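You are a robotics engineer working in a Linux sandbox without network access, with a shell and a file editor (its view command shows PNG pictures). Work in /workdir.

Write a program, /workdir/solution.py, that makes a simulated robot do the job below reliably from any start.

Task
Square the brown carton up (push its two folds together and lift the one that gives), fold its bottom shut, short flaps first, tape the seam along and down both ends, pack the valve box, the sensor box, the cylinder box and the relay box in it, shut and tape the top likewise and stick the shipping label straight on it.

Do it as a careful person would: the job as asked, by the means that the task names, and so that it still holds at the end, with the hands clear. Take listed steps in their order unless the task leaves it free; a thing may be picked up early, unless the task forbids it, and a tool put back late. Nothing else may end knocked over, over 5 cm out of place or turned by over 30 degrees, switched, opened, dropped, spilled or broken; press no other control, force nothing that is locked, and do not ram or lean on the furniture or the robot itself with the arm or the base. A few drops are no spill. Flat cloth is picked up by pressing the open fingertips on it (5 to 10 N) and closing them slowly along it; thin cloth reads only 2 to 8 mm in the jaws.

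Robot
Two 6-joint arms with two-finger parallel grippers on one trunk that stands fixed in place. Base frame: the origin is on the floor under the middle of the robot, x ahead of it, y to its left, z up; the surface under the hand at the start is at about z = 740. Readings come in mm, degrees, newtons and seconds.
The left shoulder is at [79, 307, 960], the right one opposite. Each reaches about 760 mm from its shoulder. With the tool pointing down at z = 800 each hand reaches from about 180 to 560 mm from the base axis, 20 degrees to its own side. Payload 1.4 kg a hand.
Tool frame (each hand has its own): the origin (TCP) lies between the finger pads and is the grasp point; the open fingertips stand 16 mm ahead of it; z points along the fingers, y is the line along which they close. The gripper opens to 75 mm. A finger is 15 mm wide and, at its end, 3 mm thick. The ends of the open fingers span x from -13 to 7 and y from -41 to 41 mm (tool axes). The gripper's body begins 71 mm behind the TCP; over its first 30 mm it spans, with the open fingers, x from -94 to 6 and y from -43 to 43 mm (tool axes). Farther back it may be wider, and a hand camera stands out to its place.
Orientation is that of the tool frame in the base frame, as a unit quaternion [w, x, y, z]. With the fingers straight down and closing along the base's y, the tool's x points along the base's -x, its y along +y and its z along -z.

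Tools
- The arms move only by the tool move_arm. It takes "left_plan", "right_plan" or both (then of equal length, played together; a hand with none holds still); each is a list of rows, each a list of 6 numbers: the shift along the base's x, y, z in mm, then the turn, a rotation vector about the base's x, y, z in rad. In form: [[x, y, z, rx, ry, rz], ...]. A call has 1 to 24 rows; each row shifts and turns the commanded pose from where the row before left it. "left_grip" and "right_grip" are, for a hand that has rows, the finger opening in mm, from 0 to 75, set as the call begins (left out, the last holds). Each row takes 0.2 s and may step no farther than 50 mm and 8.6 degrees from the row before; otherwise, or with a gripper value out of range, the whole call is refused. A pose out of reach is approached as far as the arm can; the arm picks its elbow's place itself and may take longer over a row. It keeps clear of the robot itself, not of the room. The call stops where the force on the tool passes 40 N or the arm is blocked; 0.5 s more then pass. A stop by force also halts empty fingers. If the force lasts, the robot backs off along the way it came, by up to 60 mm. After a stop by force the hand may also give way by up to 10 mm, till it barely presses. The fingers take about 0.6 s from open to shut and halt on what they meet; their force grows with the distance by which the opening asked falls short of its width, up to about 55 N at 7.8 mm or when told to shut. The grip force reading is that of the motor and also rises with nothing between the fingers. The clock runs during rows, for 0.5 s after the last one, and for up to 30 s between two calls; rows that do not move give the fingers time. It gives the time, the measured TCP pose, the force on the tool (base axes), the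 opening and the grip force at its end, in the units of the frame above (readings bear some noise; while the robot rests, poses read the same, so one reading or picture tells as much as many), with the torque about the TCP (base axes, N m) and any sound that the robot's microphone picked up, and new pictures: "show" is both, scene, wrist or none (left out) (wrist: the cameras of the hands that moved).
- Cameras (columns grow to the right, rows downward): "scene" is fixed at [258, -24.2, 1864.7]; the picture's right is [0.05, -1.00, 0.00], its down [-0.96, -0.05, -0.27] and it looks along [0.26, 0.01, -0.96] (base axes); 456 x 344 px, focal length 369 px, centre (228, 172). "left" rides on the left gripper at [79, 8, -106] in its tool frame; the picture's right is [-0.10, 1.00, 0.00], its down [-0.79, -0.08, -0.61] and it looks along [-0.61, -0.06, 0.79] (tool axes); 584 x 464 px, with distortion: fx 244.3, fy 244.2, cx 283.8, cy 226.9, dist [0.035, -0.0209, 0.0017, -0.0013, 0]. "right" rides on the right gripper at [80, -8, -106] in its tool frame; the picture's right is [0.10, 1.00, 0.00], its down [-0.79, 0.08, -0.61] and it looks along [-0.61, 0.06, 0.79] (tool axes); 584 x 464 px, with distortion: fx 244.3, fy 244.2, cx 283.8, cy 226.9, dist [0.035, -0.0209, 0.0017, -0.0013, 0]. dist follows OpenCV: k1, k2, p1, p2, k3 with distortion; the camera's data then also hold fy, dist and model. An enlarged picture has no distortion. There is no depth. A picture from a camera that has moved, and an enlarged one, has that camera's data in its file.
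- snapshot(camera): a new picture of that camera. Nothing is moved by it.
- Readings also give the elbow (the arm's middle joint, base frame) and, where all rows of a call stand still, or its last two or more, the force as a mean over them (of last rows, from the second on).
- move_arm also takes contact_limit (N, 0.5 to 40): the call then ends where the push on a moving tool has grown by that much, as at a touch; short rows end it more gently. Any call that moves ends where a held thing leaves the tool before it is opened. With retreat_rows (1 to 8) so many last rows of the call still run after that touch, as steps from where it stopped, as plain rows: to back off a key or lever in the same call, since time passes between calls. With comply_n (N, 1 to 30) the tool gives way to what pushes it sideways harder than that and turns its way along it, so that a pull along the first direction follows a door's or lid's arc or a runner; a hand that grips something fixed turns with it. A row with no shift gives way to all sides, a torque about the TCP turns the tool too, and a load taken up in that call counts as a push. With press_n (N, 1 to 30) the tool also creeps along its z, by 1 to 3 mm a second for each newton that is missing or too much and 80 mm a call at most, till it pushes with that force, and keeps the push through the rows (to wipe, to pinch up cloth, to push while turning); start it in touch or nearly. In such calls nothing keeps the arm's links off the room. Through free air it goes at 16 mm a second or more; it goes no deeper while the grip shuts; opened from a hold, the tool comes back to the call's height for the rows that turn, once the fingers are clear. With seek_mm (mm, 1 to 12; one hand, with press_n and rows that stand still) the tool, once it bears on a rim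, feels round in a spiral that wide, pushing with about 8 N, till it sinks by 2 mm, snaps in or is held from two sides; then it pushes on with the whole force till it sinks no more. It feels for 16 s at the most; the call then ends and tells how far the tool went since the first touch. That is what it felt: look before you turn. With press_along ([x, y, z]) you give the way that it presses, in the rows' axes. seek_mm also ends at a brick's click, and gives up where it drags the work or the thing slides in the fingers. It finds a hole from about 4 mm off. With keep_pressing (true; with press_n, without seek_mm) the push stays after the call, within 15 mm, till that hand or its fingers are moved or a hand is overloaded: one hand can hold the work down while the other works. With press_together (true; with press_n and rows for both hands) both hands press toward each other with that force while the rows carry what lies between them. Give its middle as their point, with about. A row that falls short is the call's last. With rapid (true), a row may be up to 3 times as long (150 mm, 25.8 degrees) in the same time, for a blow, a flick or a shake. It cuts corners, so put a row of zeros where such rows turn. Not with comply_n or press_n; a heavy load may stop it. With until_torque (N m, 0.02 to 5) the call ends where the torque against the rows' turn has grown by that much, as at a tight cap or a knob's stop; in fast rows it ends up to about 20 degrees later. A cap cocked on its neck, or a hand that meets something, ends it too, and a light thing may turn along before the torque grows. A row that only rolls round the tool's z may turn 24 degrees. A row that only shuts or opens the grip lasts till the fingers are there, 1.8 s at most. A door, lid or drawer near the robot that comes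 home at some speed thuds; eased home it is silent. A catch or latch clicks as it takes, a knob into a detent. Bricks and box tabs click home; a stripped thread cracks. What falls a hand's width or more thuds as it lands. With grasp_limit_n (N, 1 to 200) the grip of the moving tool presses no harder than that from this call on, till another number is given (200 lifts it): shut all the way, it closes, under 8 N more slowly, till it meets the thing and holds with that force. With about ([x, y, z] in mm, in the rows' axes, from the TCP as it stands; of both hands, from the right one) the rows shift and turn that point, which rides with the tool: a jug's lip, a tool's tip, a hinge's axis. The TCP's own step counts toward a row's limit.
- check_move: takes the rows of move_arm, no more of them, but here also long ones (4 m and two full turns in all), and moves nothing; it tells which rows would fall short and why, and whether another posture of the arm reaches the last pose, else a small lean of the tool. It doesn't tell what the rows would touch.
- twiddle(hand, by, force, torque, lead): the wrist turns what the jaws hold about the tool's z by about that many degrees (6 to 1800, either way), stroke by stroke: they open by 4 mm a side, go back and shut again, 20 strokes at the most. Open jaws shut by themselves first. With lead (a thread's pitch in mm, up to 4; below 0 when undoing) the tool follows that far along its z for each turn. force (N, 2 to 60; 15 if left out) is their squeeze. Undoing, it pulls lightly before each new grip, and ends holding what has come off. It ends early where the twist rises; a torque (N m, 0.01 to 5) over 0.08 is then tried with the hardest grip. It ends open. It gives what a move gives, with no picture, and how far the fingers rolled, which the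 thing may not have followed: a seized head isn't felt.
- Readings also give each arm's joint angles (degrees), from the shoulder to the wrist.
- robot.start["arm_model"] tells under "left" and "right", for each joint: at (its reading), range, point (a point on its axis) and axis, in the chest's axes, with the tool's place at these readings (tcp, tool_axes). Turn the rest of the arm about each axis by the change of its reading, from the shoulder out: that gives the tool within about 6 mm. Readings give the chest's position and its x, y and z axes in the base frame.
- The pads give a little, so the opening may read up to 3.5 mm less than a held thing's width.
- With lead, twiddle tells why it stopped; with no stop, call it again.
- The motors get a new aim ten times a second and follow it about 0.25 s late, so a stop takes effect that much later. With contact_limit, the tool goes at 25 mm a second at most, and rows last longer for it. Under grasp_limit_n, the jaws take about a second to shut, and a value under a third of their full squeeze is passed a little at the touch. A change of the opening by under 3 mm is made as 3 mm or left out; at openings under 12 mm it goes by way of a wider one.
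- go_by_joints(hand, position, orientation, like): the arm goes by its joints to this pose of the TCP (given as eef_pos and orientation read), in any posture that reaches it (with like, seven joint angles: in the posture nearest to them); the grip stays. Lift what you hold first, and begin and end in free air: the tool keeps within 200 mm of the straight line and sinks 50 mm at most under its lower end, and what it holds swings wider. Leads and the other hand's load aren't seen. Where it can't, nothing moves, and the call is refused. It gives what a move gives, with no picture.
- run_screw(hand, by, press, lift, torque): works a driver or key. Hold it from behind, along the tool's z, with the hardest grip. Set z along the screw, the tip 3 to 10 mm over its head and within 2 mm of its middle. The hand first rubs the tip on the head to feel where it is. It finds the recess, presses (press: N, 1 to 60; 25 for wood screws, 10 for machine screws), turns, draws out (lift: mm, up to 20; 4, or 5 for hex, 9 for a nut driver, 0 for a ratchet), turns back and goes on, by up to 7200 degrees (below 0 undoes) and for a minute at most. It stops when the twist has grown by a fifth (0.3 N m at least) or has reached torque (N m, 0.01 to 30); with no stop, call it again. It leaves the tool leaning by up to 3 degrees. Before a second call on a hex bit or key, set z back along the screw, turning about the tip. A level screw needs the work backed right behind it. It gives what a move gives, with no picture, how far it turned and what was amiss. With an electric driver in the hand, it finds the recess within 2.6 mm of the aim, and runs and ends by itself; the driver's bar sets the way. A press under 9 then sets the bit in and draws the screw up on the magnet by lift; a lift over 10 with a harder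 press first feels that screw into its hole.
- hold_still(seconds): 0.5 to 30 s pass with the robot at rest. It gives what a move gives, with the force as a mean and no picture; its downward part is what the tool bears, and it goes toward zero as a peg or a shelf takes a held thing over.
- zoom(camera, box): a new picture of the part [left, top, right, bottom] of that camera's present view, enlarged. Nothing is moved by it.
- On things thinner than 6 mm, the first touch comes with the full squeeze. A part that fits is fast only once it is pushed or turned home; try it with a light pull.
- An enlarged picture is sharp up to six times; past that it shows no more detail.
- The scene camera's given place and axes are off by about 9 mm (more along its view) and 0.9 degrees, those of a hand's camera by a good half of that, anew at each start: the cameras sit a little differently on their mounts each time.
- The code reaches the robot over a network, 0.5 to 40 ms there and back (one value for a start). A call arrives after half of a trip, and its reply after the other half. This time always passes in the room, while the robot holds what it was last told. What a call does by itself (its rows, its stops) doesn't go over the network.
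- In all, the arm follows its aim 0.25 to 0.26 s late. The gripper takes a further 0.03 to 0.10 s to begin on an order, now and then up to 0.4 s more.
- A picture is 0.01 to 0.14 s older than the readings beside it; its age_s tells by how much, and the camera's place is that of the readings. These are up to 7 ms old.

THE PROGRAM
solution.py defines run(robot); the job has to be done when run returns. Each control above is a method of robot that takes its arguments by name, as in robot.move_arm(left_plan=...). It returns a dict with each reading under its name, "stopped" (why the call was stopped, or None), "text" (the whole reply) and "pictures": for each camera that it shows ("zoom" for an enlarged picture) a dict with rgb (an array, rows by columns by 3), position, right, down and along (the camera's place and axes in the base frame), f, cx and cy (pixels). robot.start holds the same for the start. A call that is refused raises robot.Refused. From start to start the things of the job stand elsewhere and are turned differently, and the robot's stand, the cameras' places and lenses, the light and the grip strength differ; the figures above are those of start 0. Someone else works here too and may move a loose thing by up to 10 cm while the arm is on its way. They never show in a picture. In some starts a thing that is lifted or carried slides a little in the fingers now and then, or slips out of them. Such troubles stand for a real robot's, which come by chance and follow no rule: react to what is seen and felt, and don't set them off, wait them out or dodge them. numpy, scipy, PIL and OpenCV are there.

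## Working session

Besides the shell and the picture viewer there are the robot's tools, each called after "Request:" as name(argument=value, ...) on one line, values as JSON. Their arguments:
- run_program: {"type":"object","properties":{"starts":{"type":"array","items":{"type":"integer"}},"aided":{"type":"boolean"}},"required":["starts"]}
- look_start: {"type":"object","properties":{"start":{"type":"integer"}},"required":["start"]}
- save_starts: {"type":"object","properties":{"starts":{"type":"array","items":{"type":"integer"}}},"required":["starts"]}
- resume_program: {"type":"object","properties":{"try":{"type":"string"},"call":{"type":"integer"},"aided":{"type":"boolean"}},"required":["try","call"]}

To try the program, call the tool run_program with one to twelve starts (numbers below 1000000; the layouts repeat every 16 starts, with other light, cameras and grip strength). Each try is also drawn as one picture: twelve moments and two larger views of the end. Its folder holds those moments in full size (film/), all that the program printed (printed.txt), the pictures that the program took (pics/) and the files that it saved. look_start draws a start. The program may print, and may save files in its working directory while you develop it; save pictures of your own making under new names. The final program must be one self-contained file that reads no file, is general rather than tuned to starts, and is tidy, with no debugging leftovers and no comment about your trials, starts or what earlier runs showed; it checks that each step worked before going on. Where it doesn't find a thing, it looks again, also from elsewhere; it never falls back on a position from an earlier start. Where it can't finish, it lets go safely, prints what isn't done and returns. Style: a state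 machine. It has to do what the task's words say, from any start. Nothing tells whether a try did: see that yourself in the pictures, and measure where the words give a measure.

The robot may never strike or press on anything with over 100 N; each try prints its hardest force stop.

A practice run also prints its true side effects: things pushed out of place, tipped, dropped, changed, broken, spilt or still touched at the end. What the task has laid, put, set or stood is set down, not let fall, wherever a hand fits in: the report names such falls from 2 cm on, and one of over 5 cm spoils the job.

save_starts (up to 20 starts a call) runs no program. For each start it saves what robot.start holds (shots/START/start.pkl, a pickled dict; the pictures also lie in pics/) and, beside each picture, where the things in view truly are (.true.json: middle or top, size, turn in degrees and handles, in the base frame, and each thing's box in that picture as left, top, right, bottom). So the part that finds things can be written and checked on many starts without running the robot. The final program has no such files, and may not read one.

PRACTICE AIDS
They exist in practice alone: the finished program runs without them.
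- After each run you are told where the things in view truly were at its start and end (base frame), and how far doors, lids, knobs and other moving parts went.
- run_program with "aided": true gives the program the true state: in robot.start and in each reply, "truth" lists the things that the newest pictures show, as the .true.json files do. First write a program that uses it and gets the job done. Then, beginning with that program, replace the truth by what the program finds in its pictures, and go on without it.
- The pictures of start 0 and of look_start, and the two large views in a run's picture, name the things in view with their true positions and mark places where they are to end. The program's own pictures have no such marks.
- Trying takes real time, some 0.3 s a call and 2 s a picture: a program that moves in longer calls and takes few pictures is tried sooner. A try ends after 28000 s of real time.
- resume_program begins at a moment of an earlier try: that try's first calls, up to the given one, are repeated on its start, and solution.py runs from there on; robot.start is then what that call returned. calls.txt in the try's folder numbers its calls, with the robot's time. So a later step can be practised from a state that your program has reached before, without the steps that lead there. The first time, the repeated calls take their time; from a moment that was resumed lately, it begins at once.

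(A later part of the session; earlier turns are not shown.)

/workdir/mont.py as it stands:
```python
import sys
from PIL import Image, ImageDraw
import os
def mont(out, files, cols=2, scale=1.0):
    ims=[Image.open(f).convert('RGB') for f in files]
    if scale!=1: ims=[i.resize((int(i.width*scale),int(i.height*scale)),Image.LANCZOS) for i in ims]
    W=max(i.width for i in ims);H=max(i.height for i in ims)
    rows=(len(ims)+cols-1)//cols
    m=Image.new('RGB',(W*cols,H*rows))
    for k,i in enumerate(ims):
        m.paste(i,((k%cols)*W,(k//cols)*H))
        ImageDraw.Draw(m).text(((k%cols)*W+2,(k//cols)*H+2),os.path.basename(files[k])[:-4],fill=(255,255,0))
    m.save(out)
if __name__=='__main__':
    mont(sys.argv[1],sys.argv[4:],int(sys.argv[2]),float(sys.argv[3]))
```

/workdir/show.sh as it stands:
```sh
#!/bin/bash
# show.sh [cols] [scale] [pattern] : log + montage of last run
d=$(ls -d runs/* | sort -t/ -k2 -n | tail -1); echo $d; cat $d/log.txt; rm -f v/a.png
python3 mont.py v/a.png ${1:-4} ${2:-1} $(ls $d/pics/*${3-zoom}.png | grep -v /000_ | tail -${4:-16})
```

Request:
resume_program(try="043_start5", call=147, aided=true)

```text
start 5: the program ran to its end; ended at 273 s after 49 calls; force stops 0; side effects: none; picture: runs/048_start5/film.png
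truly, at the start (base frame, mm): brown carton middle [420.0, -105.0, 742.0], turned -90.0 degrees; valve box middle [462.0, 112.0, 758.0], turned 30.0 degrees; brown carton inside top [375.0, -105.0, 818.0], turned -90.0 degrees; sensor box middle [295.0, 196.0, 754.0], turned 174.0 degrees; cylinder box middle [303.0, 260.0, 756.0], turned 0.0 degrees; relay box middle [389.0, 335.0, 757.0], turned -121.0 degrees; shipping label middle [565.0, 110.0, 815.0], turned -90.0 degrees; brown carton left bottom flap middle [335.0, -70.0, 748.0], turned to 0.0 degrees (shut 90.0, open 0.0); brown carton front bottom flap middle [331.0, -105.0, 742.0], turned to 0.0 degrees (shut 90.0, open 0.0); brown carton left wall middle [420.0, -70.0, 748.0], turned to 2.0 degrees (shut 90.0, open 0.0); brown carton back bottom flap middle [331.0, -255.0, 751.0], turned to 0.0 degrees (shut 90.0, open 0.0); brown carton left top flap middle [505.0, -70.0, 748.0], turned to 0.0 degrees (shut 90.0, open 0.0); brown carton front top flap middle [509.0, -105.0, 742.0], turned to 0.0 degrees (shut 90.0, open 0.0); brown carton back wall middle [420.0, -255.0, 751.0], turned to 178.0 degrees (shut 90.0, open 0.0); label feeder middle [596.0, 110.0, 777.0], turned -90.0 degrees; brown carton back top flap middle [509.0, -255.0, 751.0], turned to 0.0 degrees (shut 90.0, open 0.0)
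truly, at the end (base frame, mm): brown carton middle [485.0, -178.0, 792.0], turned -79.0 degrees; valve box middle [468.0, 103.0, 758.0], turned 42.0 degrees; brown carton inside top [409.0, -193.0, 748.0], turned -79.0 degrees; sensor box middle [295.0, 196.0, 754.0], turned 174.0 degrees; cylinder box middle [303.0, 260.0, 756.0], turned 0.0 degrees; shipping label middle [565.0, 110.0, 815.0], turned -90.0 degrees; brown carton right wall middle [431.0, -306.0, 792.0], turned to 87.5 degrees (shut 90.0, open 0.0); brown carton left wall middle [389.0, -86.0, 792.0], turned to 87.5 degrees (shut 90.0, open 0.0); brown carton right top flap middle [431.0, -306.0, 877.0], turned to -0.0 degrees (shut 90.0, open 0.0); brown carton left bottom flap middle [398.0, -123.0, 749.0], turned to 95.6 degrees (shut 90.0, open 0.0); brown carton right bottom flap middle [422.0, -269.0, 746.0], turned to 91.2 degrees (shut 90.0, open 0.0); brown carton left top flap middle [389.0, -87.0, 877.0], turned to 0.9 degrees (shut 90.0, open 0.0); brown carton front bottom flap middle [447.0, -186.0, 742.0], turned to 90.4 degrees (shut 90.0, open 0.0); brown carton back bottom flap middle [373.0, -206.0, 742.0], turned to 90.2 degrees (shut 90.0, open 0.0); red tape gun middle [452.0, -506.0, 769.0], turned 28.0 degrees; brown carton back wall middle [335.0, -213.0, 792.0], turned to 92.5 degrees (shut 90.0, open 0.0)
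truly, parts that move: brown carton left bottom flap turns from 90 (shut) to 0 (open) degrees: 0 at the start, 0 to 99 on the way, 95.6 at the end; brown carton front bottom flap turns from 90 (shut) to 0 (open) degrees: 0 at the start, 0 to 90.5 on the way, 90.4 at the end; brown carton left wall turns from 90 (shut) to 0 (open) degrees: 2 at the start, 2 to 87.5 on the way, 87.5 at the end; brown carton back bottom flap turns from 90 (shut) to 0 (open) degrees: 0 at the start, 0 to 90.4 on the way, 90.2 at the end; brown carton left top flap turns from 90 (shut) to 0 (open) degrees: 0 at the start, 0 to 0.9 on the way, 0.9 at the end; brown carton front top flap turns from 90 (shut) to 0 (open) degrees: 0 at the start, 0 to 1.4 on the way, 1 at the end; brown carton back wall turns from 90 (shut) to 0 (open) degrees: 178 at the start, 92.5 to 178 on the way, 92.5 at the end; brown carton back top flap turns from 90 (shut) to 0 (open) degrees: 0 at the start, 0 to 1.3 on the way, 1.3 at the end
```

```bash
cd /workdir; ./show.sh 3 1 '' 6
```

```text
runs/048_start5
resumed 0.8000000000000718 /workdir/runs/043_start5/aims.pkl
[1]  carton [438. -85. 866.] yaw 126 cant -0 roll 180 shear 88 bb=90 fb=90 lb=99 rb=92
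   err [-12.   -7.5   2.1]
   [3] move_arm: heard: rip
[3]  goal [-5.   0.  12.5] read [-1.5  5.1  1.1] true [ 1.6 -3.3 12.5] F [-1.3 -1.5 -6.6] carton [ 0. -0. -0.]
   err [ -8.9 -16.   13.6]
   [4] move_arm: heard: rip
[4]  goal [-0.   0.  12.5] read [ 5.9 -0.4 11.1] true [ 5.7  0.5 11.4] F [-1.7 -1.9 -7.5] carton [ 0. -0. -0.]
[5]  goal [25.  0. 22.] read [24.9  1.9 22.2] true [26.5 -0.6 21.5] F [-1.3 -1.3 -1.5] carton [ 0. -0.  0.]
   [6] move_arm: heard: rip
[6]  goal [25.   0.  12.5] read [31.1  0.8 10.7] true [30.8  0.2 11.5] F [-2.4 -2.5 -8.4] carton [ 0. -0. -0.]
[7]  goal [35.   0.  12.5] read [35.1  3.5 10.9] true [34.7  2.9 12.4] F [-1.2 -1.8 -7.6] carton [ 0. -0.  0.]
[9]  goal [75.  0. 22.] read [75.9  1.8 24.4] true [76.5 -0.1 24.5] F [-1.3 -1.3 -1.5] carton [ 0. -0.  0.]
   [10] move_arm: heard: rip
[10]  goal [75.   0.  12.5] read [83.   0.1 10.2] true [81.8  0.7 12.3] F [-2.1 -2.5 -8. ] carton [ 0. -0.  0.]
[11]  goal [95.  -0.  12.5] read [93.4  4.6 10.7] true [92.6  4.1 11.6] F [-0.8 -1.7 -7.3] carton [0. 0. 0.]
[14] hold t=214.5 L tip[ 82.9 -55.8   6.4] e[2.9 2.2 6.4] F[  3.7   0.4 -16.3] g0.0 R tip[245.1  -2.3 138.7] e[-0.2  1.2 -3.8] F[ 1.8 -5.2 -6. ] g21.8
   [15] move_arm: heard: rip
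[15]  goal [116.   -0.    8.5] read [122.8   1.2   3.2] true [124.    1.1   4.4] F [-1.4 -1.9 -6.1] carton [0. 1. 0.]
[16]  goal [122.   0.  -0.] read [129.1   4.1 -20.2] true [129.4   3.  -21. ] F [-1.7 -1.8 -1.7] carton [0. 1. 0.]
[17]  goal [126.   0. -12.] read [124.5   8.9 -28.1] true [127.2   5.  -28.4] F [-3.1 -2.  -1. ] carton [-0.  1.  0.]
   [18] move_arm: heard: rip
[18]  goal [126.   0. -30.] read [112.7  11.1 -31.2] true [119.1   8.7 -33.4] F [-4.9 -1.4 -1.6] carton [-7. -9.  0.]
[19]  goal [126.   0. -50.] read [112.5   9.9 -44.5] true [118.    5.9 -45.2] F [-5.1 -1.4 -1.2] carton [-7. -9.  0.]
   [20] move_arm: heard: rip
[20]  goal [126.   0. -78.] read [113.4   9.4 -72.8] true [118.    5.6 -73.2] F [-5.2 -1.4 -1.3] carton [-7. -9.  0.]
[22]  goal [126.4   0.  -78. ] read [114.6   6.8 -75.4] true [114.8   8.2 -78.4] F [-4.4 -1.9 -2.2] carton [ -9. -13.   0.]
[23]  goal [129.1  -0.  -78. ] read [117.8   4.9 -70.8] true [117.8   5.8 -75.6] F [-5.1 -3.2 -4.8] carton [ -9. -13.   0.]
[24]  goal [131.8  -0.  -78. ] read [127.5  -2.1 -66.7] true [126.3  -0.1 -72.8] F [-5.6 -4.5 -7.4] carton [ -9. -13.  -0.]
[25]  goal [134.6   0.  -78. ] read [135.6  -8.1 -60. ] true [133.2  -4.3 -66.4] F [ -5.8  -7.2 -10.5] carton [ -9. -13.  -0.]
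[26]  goal [137.7  -0.  -78. ] read [144.7 -17.3 -50.9] true [140.8 -10.1 -58.8] F [ -4.9  -9.5 -13.4] carton [ -9. -13.  -0.]
[27]  goal [175.  -0. -60.] read [177.5   4.7 -62.5] true [166.9  11.9 -73.4] F [-0.6 -3.2 -4. ] carton [-21. -14.  -0.]
   [29] move_arm: heard: snap
     red tape gun [452.0, -506.0, 769.0] 28.0 0 [740.0, 798.0]
[37]  carton [462. -94. 866.] yaw 135 cant -0 roll 180 shear 88 bb=90 fb=90 lb=99 rb=92
[37]  carton [462. -94. 866.] yaw 135 cant -0 roll 180 shear 88 bb=90 fb=90 lb=99 rb=92
left [20, 60, -1, 1] 28.29233588140027
right [72, 0, 1, 1] 23.381883463014475
[38]  t=250.9 L tip[143.4  -3.9 -68.1] e[ 3.5  2.2 -5. ] F[-2.6 -1.  -1.3] g49.9 R tip[-140.2   -2.7  -52.1] e[ 2.  -0.6  0.4] F[-0.2  0.8  2. ] g0.0
[39] (1,) t=251.8 L tip[112.2   2.6 -54.2] e[-5.7  8.8  8.8] F[-8.  -1.5 -1.5] g49.9 R tip[-111.2   -0.4  -51.2] e[8.9 1.8 1.3] F[5.7 0.2 3.7] g0.0
[39]  carton [465. -87. 866.] yaw 139 cant 0 roll -180 shear 88 bb=90 fb=90 lb=99 rb=92
[40] (2, 3, 4, 5, 6, 7, 8) t=256.2 L tip[101.9  12.4 -95. ] e[ 1.3  5.4 -3.1] F[-4.6  0.5  0.5] g49.9 R tip[-122.9   72.7  -83.6] e[ 4.  -5.5  4.5] F[ 5.7 -1.4  0. ] g0.0
[40]  carton [ 439. -132.  820.] yaw 121 cant 1 roll -90 shear 88 bb=90 fb=90 lb=97 rb=91
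[41] (9,) t=256.9 L tip[  99.8   13.4 -100.8] e[-0.7  6.4 10.2] F[-5.2  0.5 -1.8] g49.8 R tip[-126.    73.3 -103.2] e[ 0.9 -4.9  3.8] F[ 6.1 -1.5  0.5] g0.0
[41]  carton [ 437. -136.  818.] yaw 119 cant -0 roll -90 shear 88 bb=90 fb=90 lb=97 rb=91
[42]  carton [ 436. -136.  818.] yaw 119 cant 0 roll -90 shear 88 bb=90 fb=90 lb=97 rb=91
[42]  carton [ 436. -136.  818.] yaw 119 cant 0 roll -90 shear 88 bb=90 fb=90 lb=97 rb=91
left [28, 60, -1, 1] 13.406994016131545
right [72, 10, 1, 1] 10.200543376183305
[44]  t=266.4 L tip[142.5  -2.6 -64.5] e[ 0.9  3.2 -2. ] F[-2.3 -1.3 -1.5] g49.9 R tip[-142.     0.4  -50.7] e[0.1 2.6 2.2] F[ 0.1 -1.9  1.5] g0.0
[45] (1,) t=267.3 L tip[110.5  -0.9 -48. ] e[-9.1  4.8 14.5] F[-10.9  -2.4  -4.3] g49.9 R tip[-116.9    1.7  -50.8] e[3.3 3.8 2. ] F[ 6.7 -3.   1.5] g0.0
[45]  carton [ 440. -135.  818.] yaw 121 cant -0 roll -90 shear 88 bb=90 fb=90 lb=97 rb=91
[46] (2, 3, 4, 5, 6, 7, 8) t=271.6 L tip[ 72.5   8.7 -73.4] e[ 0.6  6.5 -4.2] F[-4.6  1.   0.2] g49.9 R tip[-157.1   67.   -63. ] e[ 0.9 -4.2  2.6] F[ 6.3 -1.7 -0.2] g0.0
[46]  carton [ 412. -194.  794.] yaw 102 cant 0 roll -0 shear 88 bb=90 fb=90 lb=96 rb=91
[47] (9,) t=272.3 L tip[ 70.6   7.1 -76.1] e[-1.2  4.9 12.2] F[-5.4  1.6 -3. ] g49.8 R tip[-158.    67.9  -82.7] e[ 0.  -3.3  1.9] F[ 6.3 -1.8  0.3] g0.0
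[47]  carton [ 410. -196.  793.] yaw 101 cant -0 roll -0 shear 88 bb=90 fb=90 lb=96 rb=91
[48]  carton [ 410. -196.  792.] yaw 101 cant 0 roll 0 shear 88 bb=90 fb=90 lb=96 rb=91
```

View /workdir/v/a.png

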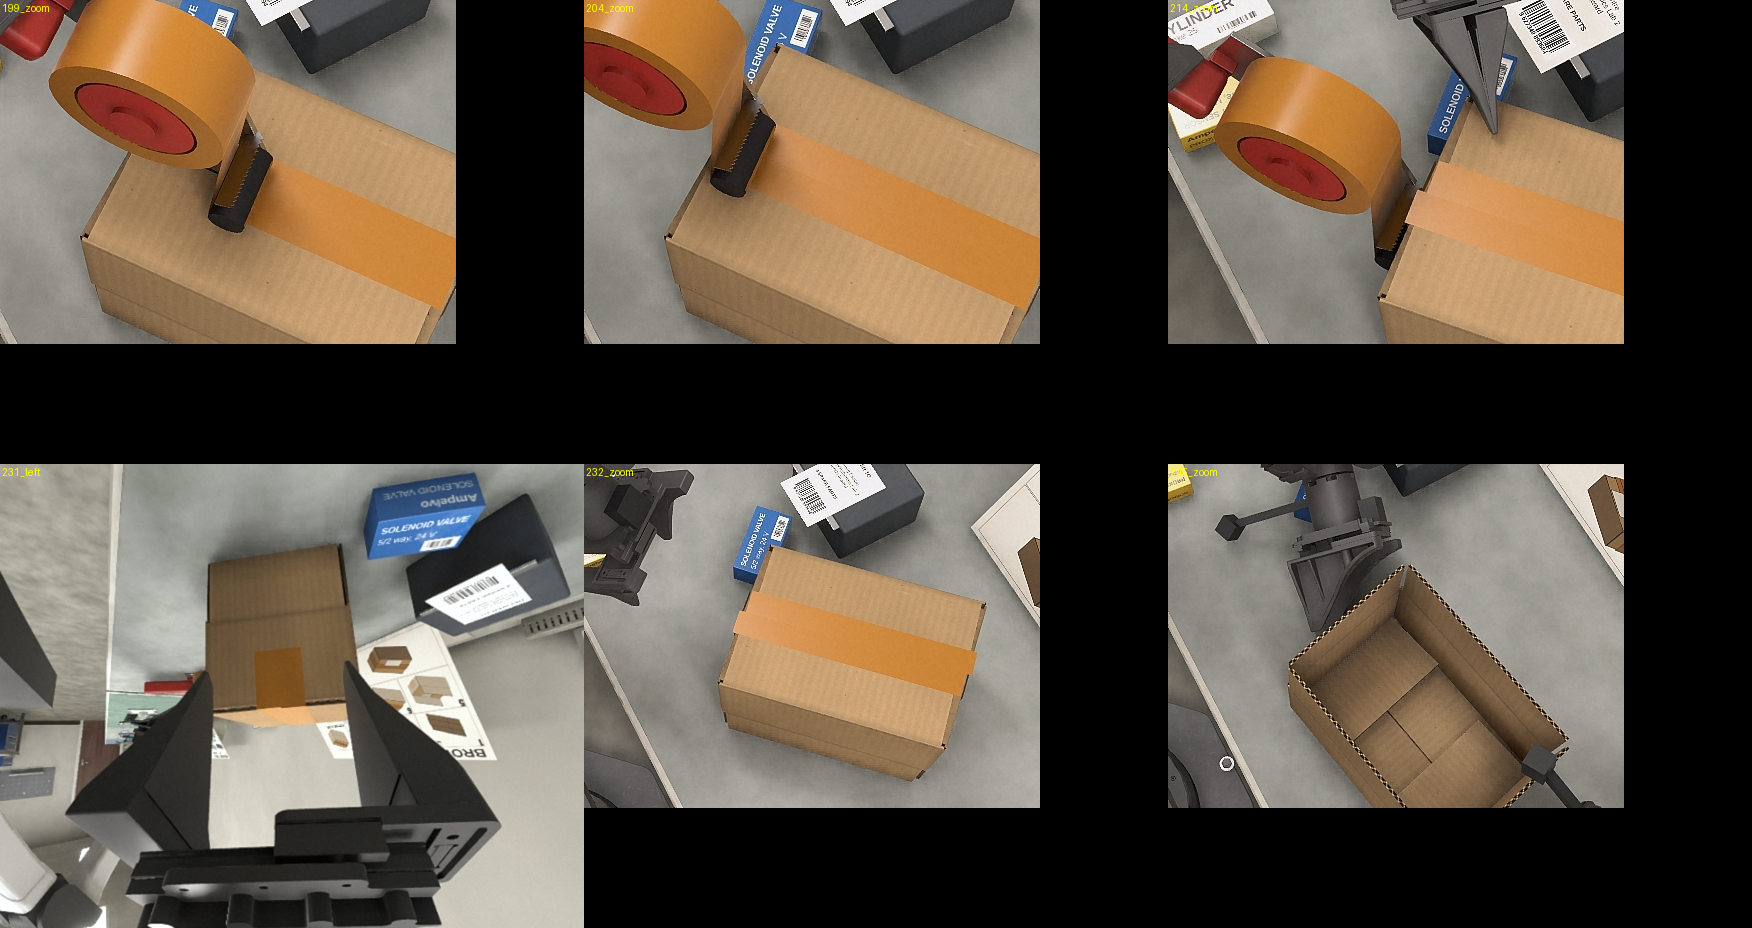

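```bash
cd /workdir; ls; ls runs | tail -5; wc -l src/*.py *.py
```

```text
__pycache__
carton.py
dev.py
exp1.py
k0.py
kin.py
lay.py
laymap.py
layouts.pkl
log.txt
mont.py
mot.py
old
pics
plan.py
rect.py
runs
s1.py
shape.py
shots
show.sh
solution.py
src
start0
t.py
v
xdev.py
045_start5
045_start8
046_start5
047_start5
048_start5
  120 src/a_geometry.py
  192 src/b_arms.py
  171 src/c_room.py
   23 carton.py
  177 dev.py
   30 exp1.py
   19 k0.py
  106 kin.py
   12 lay.py
   20 laymap.py
   15 mont.py
  113 mot.py
  146 plan.py
   15 rect.py
   32 s1.py
   30 shape.py
   32 solution.py
   10 t.py
   84 xdev.py
 1347 total
```

```bash
cd /workdir; cat src/a_geometry.py src/b_arms.py src/c_room.py
```

```text
import itertools
from typing import NamedTuple

import cv2
import numpy as np
from scipy.spatial.transform import Rotation

# ---------------------------------------------------------------- geometry (mm, base frame)

rad, deg, norm = np.radians, np.degrees, np.linalg.norm
ZERO = np.zeros(3)
AHEAD, LEFTWARD, UP = np.eye(3)
TABLE = 740.0


class Trouble(Exception):
    """A step did not work."""


def require(condition, complaint):
    if not condition:
        raise Trouble(complaint)


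def vec(*a):
    return np.array(a, float)


def unit(v):
    return np.asarray(v, float) / norm(v)


def level(v):
    return unit(vec(v[0], v[1], 0))


def cross(a, b):
    return vec(a[1] * b[2] - a[2] * b[1], a[2] * b[0] - a[0] * b[2], a[0] * b[1] - a[1] * b[0])


def wrap(angle, period=2 * np.pi):
    return (angle + period / 2) % period - period / 2


def heading(v):
    return np.arctan2(v[1], v[0])


def toward(a, b, degrees):
    """The direction a, turned by that many degrees toward b, which stands square to it."""
    return np.cos(rad(degrees)) * a + np.sin(rad(degrees)) * b


def rot(turn):
    return cv2.Rodrigues(np.asarray(turn, float))[0]


def rx(a):
    c, s = np.cos(a), np.sin(a)
    return np.array([[1, 0, 0], [0, c, -s], [0, s, c]])


def ry(a):
    c, s = np.cos(a), np.sin(a)
    return np.array([[c, 0, s], [0, 1, 0], [-s, 0, c]])


def rz(a):
    c, s = np.cos(a), np.sin(a)
    return np.array([[c, -s, 0], [s, c, 0], [0, 0, 1]])


def pose(p=ZERO, R=None):
    T = np.eye(4)
    T[:3, 3] = p
    if R is not None:
        T[:3, :3] = R
    return T


def frame(p, z, x=None, y=None):
    """The pose at p with that z, and its x (or y) as near as can be to the one given."""
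    z = unit(z)
    x = cross(y, z) if x is None else x
    x = unit(x - z * (x @ z))
    return pose(p, np.column_stack([x, cross(z, x), z]))


def inv(T):
    return pose(-T[:3, :3].T @ T[:3, 3], T[:3, :3].T)


def apply(T, p):
    return np.asarray(p, float) @ T[:3, :3].T + T[:3, 3]


def shifted(T, d):
    return pose(T[:3, 3] + d, T[:3, :3])


def turned(T, turn, about):
    return pose(about, rot(turn)) @ pose(-about) @ T


def turn_between(A, B):
    return Rotation.from_matrix(B[:3, :3] @ A[:3, :3].T).as_rotvec()


def blend(A, B, t):
    return pose(A[:3, 3] + t * (B[:3, 3] - A[:3, 3]), rot(t * turn_between(A, B)) @ A[:3, :3])


def span(A, B, mm, degrees):
    """How many steps of that size lie between two poses."""
    return max(norm(B[:3, 3] - A[:3, 3]) / mm, deg(norm(turn_between(A, B))) / degrees)


def fractions(steps):
    n = max(1, int(np.ceil(steps)))
    return np.arange(1, n + 1) / n
from a_geometry import *
# ---------------------------------------------------------------- the arms

SIDE = {"left": 1.0, "right": -1.0}
OTHER = {"left": "right", "right": "left"}
Q_LOW = rad([-148, -88, 2, -88, 2, -118])
Q_HIGH = rad([173, 118, 175, 88, 178, 118])
UPPER, FORE, FORE_BEND, WRIST = 264.0, np.hypot(245, 60), np.arctan2(60, 245), 74.0
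TCP_OFFSET = vec(44, 0, 166.3)
TOOL_AT_ZERO = ry(np.pi / 2)
TIP = vec(0, 0, 16)
STIFFNESS = vec(80, 80, 80, 10, 10, 10)  # N m per rad
FRICTION_LAG = rad([0.2, 0.75, 0.65, 0.62, 0.44, 0.4])


def chain(hand, q):
    """Elbow, two wrist points and the tool pose for six joint angles."""
    s = SIDE[hand]
    R = rz(-s * q[0])
    shoulder = vec(60, 300 * s, 960) + 20 * R[:, 0]
    R = R @ ry(q[1])
    elbow = shoulder + UPPER * R[:, 2]
    R = R @ ry(q[2] - np.pi / 2)
    wrist = elbow + R @ vec(245, 0, 60)
    R = R @ ry(q[3])
    knuckle = wrist + WRIST * R[:, 0]
    R = R @ rz(s * (q[4] - np.pi / 2)) @ rx(-s * q[5]) @ TOOL_AT_ZERO
    return elbow, wrist, knuckle, pose(knuckle + R @ TCP_OFFSET, R)


def fk(hand, q):
    return chain(hand, q)[-1]


def ik(hand, T):
    """Joint angles for a tool pose, and their distance (rad) from the nearest limit; below 0 is out of reach."""
    s = SIDE[hand]
    w = T[:3, 3] - T[:3, :3] @ TCP_OFFSET - vec(60, 300 * s, 960)
    swing = heading(w)
    M = rz(-swing) @ T[:3, :3] @ TOOL_AT_ZERO.T
    pitch = wrap(np.arctan2(-M[2, 0], M[0, 0]) - np.pi / 2) + np.pi / 2
    yaw = np.arcsin(min(1, max(-1, M[1, 0])))
    roll = np.arctan2(-M[1, 2], M[1, 1])
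    r = np.hypot(w[0], w[1]) - 20 - WRIST * np.cos(pitch)
    z = w[2] + WRIST * np.sin(pitch)
    c = (r * r + z * z - UPPER ** 2 - FORE ** 2) / (2 * UPPER * FORE)
    bend = np.arccos(min(1, max(-1, c)))
    lean = np.arctan2(r, z) - np.arctan2(FORE * np.sin(bend), UPPER + FORE * np.cos(bend))
    elbow = bend + FORE_BEND
    q = vec(-s * swing, lean, elbow, pitch - lean - elbow + np.pi / 2, np.pi / 2 + s * yaw, -s * roll)
    return q, min((q - Q_LOW).min(), (Q_HIGH - q).min(), 0.5 * (bend - 0.25) if c < 1 else 0.875 - c)


def jacobian(hand, q, point):
    """Motion (mm per rad of each joint) of a point given in the tool frame."""
    s = SIDE[hand]
    elbow, wrist, knuckle, T = chain(hand, q)
    base, R = vec(60, 300 * s, 960), rz(-s * q[0])
    axes = [-s * UP, R[:, 1], R[:, 1], R[:, 1], s * cross(knuckle - wrist, R[:, 1]) / WRIST, -s * T[:3, 2]]
    return np.cross(axes, apply(T, point) - [base, base + 20 * R[:, 0], elbow, wrist, knuckle, knuckle]).T


def fingertips(p, z, x=None, y=None):
    """The tool pose that has the fingertips at p."""
    return frame(p, z, x, y) @ pose(-TIP)


class Push(NamedTuple):
    """A tool pose, with the force that a point of the tool is to exert there."""
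    pose: np.ndarray
    force: np.ndarray = ZERO
    at: np.ndarray = TIP


def as_push(goal):
    return goal if isinstance(goal, Push) else Push(goal)


class Arms:
    """Drives the soft arms, allowing for their joints' offsets, give and friction."""

    def __init__(self, robot):
        self.robot = robot
        self.offset = {h: np.zeros(6) for h in SIDE}
        self.lead = {h: np.zeros(6) for h in SIDE}
        self.trim = {h: np.zeros(6) for h in SIDE}
        self.weight = {h: (0.0, ZERO) for h in SIDE}
        self.reply = robot.start
        self.sent, self.goal = {}, {}
        for hand in SIDE:
            self.start_afresh(hand)

    def reading(self, hand):
        w, x, y, z = self.reply[hand + "_orientation"]
        return pose(self.reply[hand + "_eef_pos"], Rotation.from_quat([x, y, z, w]).as_matrix())

    def angles(self, hand):
        return rad(np.delete(self.reply[hand + "_joint angles"], 2))

    def q(self, hand):
        return self.angles(hand) + self.offset[hand]

    def now(self, hand):
        return fk(hand, self.q(hand))

    def tip(self, hand):
        return apply(self.now(hand), TIP)

    def opening(self, hand):
        return self.reply[hand + "_opening"]

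    def aim(self, hand):
        return self.goal[hand].pose

    def start_afresh(self, hand):
        self.sent[hand], self.goal[hand] = self.reading(hand), Push(self.now(hand))

    def give(self, hand, q, force, at):
        """How far the joints give under that force."""
        return jacobian(hand, q, at).T @ force / 1000 / STIFFNESS

    def allowance(self, hand, q):
        newtons, at = self.weight[hand]
        return self.give(hand, q, newtons * UP, at) + self.lead[hand] + self.trim[hand] - self.offset[hand]

    def exerted(self, hand, at=TIP):
        """The force that this point of the tool exerts, from how far the joints have given."""
        q = self.q(hand)
        given = ik(hand, self.sent[hand])[0] - self.allowance(hand, q) - q
        return np.linalg.lstsq(np.array([self.give(hand, q, e, at) / FRICTION_LAG for e in np.eye(3)]).T, given / FRICTION_LAG, rcond=None)[0]

    def command(self, hand, goal):
        """The pose to ask for, so that the tool gets to the goal."""
        q, margin = ik(hand, goal.pose)
        before, margin_before = ik(hand, self.aim(hand))
        require(margin > min(margin_before, 0) - 0.05, f"the {hand} arm cannot reach")
        self.lead[hand] = np.clip(self.lead[hand] + 8 * (q - before), -FRICTION_LAG, FRICTION_LAG)
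        self.goal[hand] = goal
        q = np.clip(q + self.give(hand, q, goal.force, goal.at) + self.allowance(hand, q), Q_LOW, Q_HIGH)
        q[2] = max(q[2], FORE_BEND + 0.2)
        return fk(hand, q)

    def play(self, paths, grip=None, rapid=False, **options):
        """Plays goals, a row for each, both hands in step."""
        limit = (90, 24) if rapid else (49, 8.4)
        rows = {h: [] for h in paths}
        sent, kept = dict(self.sent), (dict(self.goal), dict(self.lead))
        try:
            for k in range(max(map(len, paths.values()))):
                asked = {h: self.command(h, as_push(path[min(k, len(path) - 1)])) for h, path in paths.items()}
                n = len(fractions(max(span(sent[h], asked[h], *limit) for h in paths)))
                for h, T in asked.items():
                    rows[h] += [(np.r_[T[:3, 3] - sent[h][:3, 3], turn_between(sent[h], T)] / n).tolist()] * n
                sent.update(asked)
        except Trouble:
            self.goal, self.lead = kept
            raise
        self.sent = sent
        options.update({h + "_grip": float(opening) for h, opening in (grip or {}).items()}, **({"rapid": True} if rapid else {}))
        self.heard = ""
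        for first in range(0, max(map(len, rows.values())), 24):
            self.reply = self.robot.move_arm(**{h + "_plan": r[first:first + 24] for h, r in rows.items()}, **options)
            text = self.reply["text"]
            self.heard += "".join(line for line in text.splitlines() if line.startswith("heard"))
            if self.reply["stopped"] or "out of reach" in text:
                for hand in paths:
                    self.start_afresh(hand)
                raise Trouble(f"the arm was stopped ({self.reply['stopped'] or 'out of reach'})")

    def move(self, goals, mm=30, degrees=6, **options):
        """Moves straight through the goals, by about that much a row."""
        goals = {h: [as_push(g) for g in (way if isinstance(way, list) else [way])] for h, way in goals.items()}
        paths = {h: [self.goal[h]] for h in goals}
        for k in range(max(map(len, goals.values()))):
            legs = {h: (paths[h][-1], way[min(k, len(way) - 1)]) for h, way in goals.items()}
            steps = max(max(span(a.pose, b.pose, mm, degrees), norm(b.force - a.force) / 5) for a, b in legs.values())
            for h, (a, b) in legs.items():
                at = b.at if b.force.any() else a.at
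                paths[h] += [Push(blend(a.pose, b.pose, t), a.force + t * (b.force - a.force), at) for t in fractions(steps)]
        self.play({h: path[1:] for h, path in paths.items()}, **options)

    def grip(self, hand, opening, newtons=200):
        self.play({hand: [self.goal[hand]]}, {hand: opening}, grasp_limit_n=newtons)
        return self.opening(hand)

    def settle(self, *hands, within=2.5):
        """Takes out what the hands, in free air, still fall short of their goals."""
        hands = [h for h in hands if span(self.now(h), self.aim(h), within, within / 2) > 1]
        for h in hands:
            self.trim[h] = self.trim[h] + np.clip(ik(h, self.aim(h))[0] - self.q(h), -0.03, 0.03)
        if hands:
            self.play({h: [self.goal[h]] for h in hands})
from b_arms import *
# ---------------------------------------------------------------- keeping clear of things

# The hand as balls (x, y, z, radius) in the tool frame.
FINGER = np.array([[1, 2, 12, 4], [-8, 2, 12, 4], [-2, 3, -5, 7], [-20, 3, -5, 7], [-5, 7, -26, 10], [-38, 7, -28, 10]], float)
PALM = np.array([[x, y, -53, 15] for x in (-10, -45, -80) for y in (-20, 20)]
                + [[x, y, -75, 15] for x in (-8, -44, -80) for y in (-29, 29)]
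                + [[-80, 0, -92, 17], [-44, 0, -100, 30], [-44, 0, -133, 30], [-44, 0, -166, 33],
                   [12, 0, -124, 8], [32, 0, -124, 8], [54, 0, -124, 8], [88, 0, -124, 21]], float)
SWEEP = vec(450, 450, 400, 250, 180, 120)  # mm that the hand moves per rad of each joint


def arm_balls(hand, q, opening):
    """The arm as balls; those of the fingers come first."""
    elbow, wrist, knuckle, T = chain(hand, q)
    finger = FINGER + vec(0, opening / 2, 0, 0)
    finger[:, 1] = np.minimum(finger[:, 1], 44 - finger[:, 3])
    balls = np.vstack([finger, finger * vec(1, -1, 1, 1), PALM])
    balls[:, :3] = apply(T, balls[:, :3])
    motor = knuckle + 68 * cross(knuckle - wrist, rz(-SIDE[hand] * q[0])[:, 1]) / WRIST
    links = [[*motor, 38], [*wrist, 38], [*elbow, 48]]
    links += [[*(wrist + t * (elbow - wrist)), 32 + 14 * t] for t in (0.2, 0.4, 0.6, 0.8)]
    return np.vstack([balls, links])


def ball_gap(a, b):
    return (norm(a[:, None, :3] - b[None, :, :3], axis=2) - a[:, None, 3] - b[None, :, 3]).min()


def block_gaps(poses, halves, balls):
    """The distance of each ball (columns) from each block (rows)."""
    d = np.abs((balls[None, :, :3] - poses[:, None, :3, 3]) @ poses[:, :3, :3]) - halves[:, None]
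    return norm(np.maximum(d, 0), axis=2) + np.minimum(d.max(2), 0) - balls[:, 3]


class Room:
    """Blocks (name, pose, half sizes) to keep clear of; the fingers may touch those named in touch."""

    def __init__(self, blocks, touch=(), ignore=()):
        self.names, poses, halves = zip(*(b for b in blocks if not b[0].startswith(ignore)))
        self.poses, self.halves = np.array(poses), np.array(halves)
        self.touched = [k for k, name in enumerate(self.names) if name.startswith(touch)]

    def gap(self, balls):
        gaps = block_gaps(self.poses, self.halves, balls)
        gaps[self.touched, :2 * len(FINGER)] = np.inf
        return gaps.min()


class Mover:
    """Chooses and drives paths that are in reach and clear of the room and of the other arm."""

    def __init__(self, arms, blocks):
        self.arms, self.blocks = arms, blocks
        self.held = {}
        self.dice = np.random.default_rng(0)

    def balls(self, hand, q=None, opening=None):
        q = self.arms.q(hand) if q is None else q
        balls = arm_balls(hand, q, self.arms.opening(hand) if opening is None else opening)
        if hand not in self.held:
            return balls
        load = self.held[hand]
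        return np.vstack([balls, np.column_stack([apply(fk(hand, q), load[:, :3]), load[:, 3]])])

    def slack(self, paths, room, opening=0.0, rest=(), enough=-np.inf):
        """The least room (mm) along paths of goals; a degree short of a joint's limit counts as 2 mm."""
        least, joints = np.inf, {h: [] for h in paths}
        for hand, path in paths.items():
            for goal in path:
                q, margin = ik(hand, as_push(goal).pose)
                joints[hand].append(q)
                least = min(least, 2 * deg(margin) - (30 if margin < 0 else 0))
                if least < enough:
                    return least
        for k in range(max(map(len, paths.values()))):
            both = [self.balls(h, qs[min(k, len(qs) - 1)], opening) for h, qs in joints.items()]
            least = min(least, *map(room.gap, both))
            if len(both) + len(rest) == 2:
                least = min(least, ball_gap(*both, *rest) - 10)
            if least < enough:
                break
        return least

    def best(self, options, make, plenty=20.0, need=0.0, opening=0.0, beside=None, **room):
        """Of (cost, ...) options, the one whose paths, from make, have the most room less its cost; None if none has enough."""
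        room, rest = Room(self.blocks(), **room), [self.balls(beside)] if beside else []
        top, chosen = -np.inf, None
        for cost, *option in sorted(options, key=lambda o: o[0]):
            if plenty - cost <= top:
                break
            slack = self.slack(make(*option), room, opening, rest, max(top + cost, need))
            if slack >= need and min(slack, plenty) - cost > top:
                top, chosen = min(slack, plenty) - cost, option
        return chosen

    def choose(self, what, options, make, **checks):
        chosen = self.best(options, make, **checks)
        require(chosen is not None, f"no clear way to {what}")
        return chosen

    def route(self, goals, room, openings):
        """Joint waypoints (hands by joints) that take these hands to their goals together, or None."""
        hands = list(goals)
        rest = [self.balls(h) for h in SIDE if h not in goals]
        first = np.array([ik(h, self.arms.aim(h))[0] for h in hands])
        last = np.array([ik(h, goals[h])[0] for h in hands])

        def room_at(qs):
            both = [self.balls(h, q, openings[h]) for h, q in zip(hands, qs)]
            return np.array([*map(room.gap, both), ball_gap(*both, *rest) - 10]), np.array([b[0, :3] for b in both])

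        ends = [room_at(first), room_at(last)]

        def clear(a, b):
            for t in self.dice.permutation(fractions(np.abs((b - a) * SWEEP).sum(1).max() / 25 + 1)):
                gaps, tips = room_at(a + t * (b - a))
                wanted = 25.0
                for end_gaps, end_tips in ends:
                    away = norm(tips - end_tips, axis=1)
                    wanted = np.minimum(wanted, end_gaps - 3 + 0.15 * np.r_[away, away.min()])
                if (gaps < wanted).any():
                    return False
            return True

        def near(qs, spread):
            found = []
            for hand, q in zip(hands, qs):
                T = fk(hand, q)
                shift = self.dice.normal(0, spread / 2, 3) + self.dice.uniform(0, spread) * UP - self.dice.uniform(0, spread) * T[:3, 2]
                found.append(ik(hand, shifted(T, shift))[0] + self.dice.normal(0, spread / 500, 6) * vec(0, 0, 0, 1, 1, 1))
            return np.clip(found, Q_LOW + vec(0.1, 0.1, 0.5, 0.1, 0.15, 0.1), Q_HIGH - 0.15)

        if clear(first, last):
            return [first, last]
        for spread in (50, 100, 160, 240, 320)[:5 if rest else 2]:
            ways = [[first, near(first + t * (last - first), spread), last] for t in self.dice.uniform(0, 1, 25)]
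            ways += [[first, near(first, spread), near(last, spread), last] for _ in range(45 if rest else 10)]
            for way in sorted(ways, key=lambda w: norm(np.diff(w, axis=0) * SWEEP, axis=2).sum()):
                if all(clear(a, b) for a, b in zip(way, way[1:])):
                    return way
        return None

    def travel(self, goals, grip=None, ignore=()):
        """Takes the hands through free air to their goals: together if that is clear, else in turn."""
        grip = {h: opening for h, opening in (grip or {}).items() if h in goals}
        require(all(ik(h, T)[1] > -0.02 for h, T in goals.items()), "a hand's goal is out of reach")
        room = Room(self.blocks(), ignore=ignore)
        openings = {h: max(self.arms.opening(h), grip.get(h, 0)) for h in goals}
        for hands in dict.fromkeys([tuple(goals), *((h,) for h in goals)]):
            way = self.route({h: goals[h] for h in hands}, room, openings)
            if way is not None:
                self.drive(hands, way, {h: grip[h] for h in hands if h in grip})
                if len(hands) < len(goals):
                    self.travel({h: T for h, T in goals.items() if h not in hands}, grip, ignore)
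                return
        raise Trouble("no clear route for the arm")

    def drive(self, hands, way, grip):
        loaded = any(h in self.held for h in hands)
        pace = (40, 7.5) if loaded else (60, 15)
        paths = {h: [] for h in hands}
        for a, b in zip(way, way[1:]):
            marks = [[fk(h, q) for h, q in zip(hands, a + t * (b - a))] for t in np.linspace(0, 1, 5)]
            steps = sum(max(span(A, B, *pace) for A, B in zip(u, v)) for u, v in zip(marks, marks[1:]))
            for t in fractions(steps + 0.7):
                for h, q in zip(hands, a + (t - 0.1 * np.sin(2 * np.pi * t)) * (b - a)):
                    paths[h].append(fk(h, q))
        for h in hands:
            self.arms.trim[h] = np.zeros(6)
        self.arms.play(paths, grip, rapid=not loaded)
```

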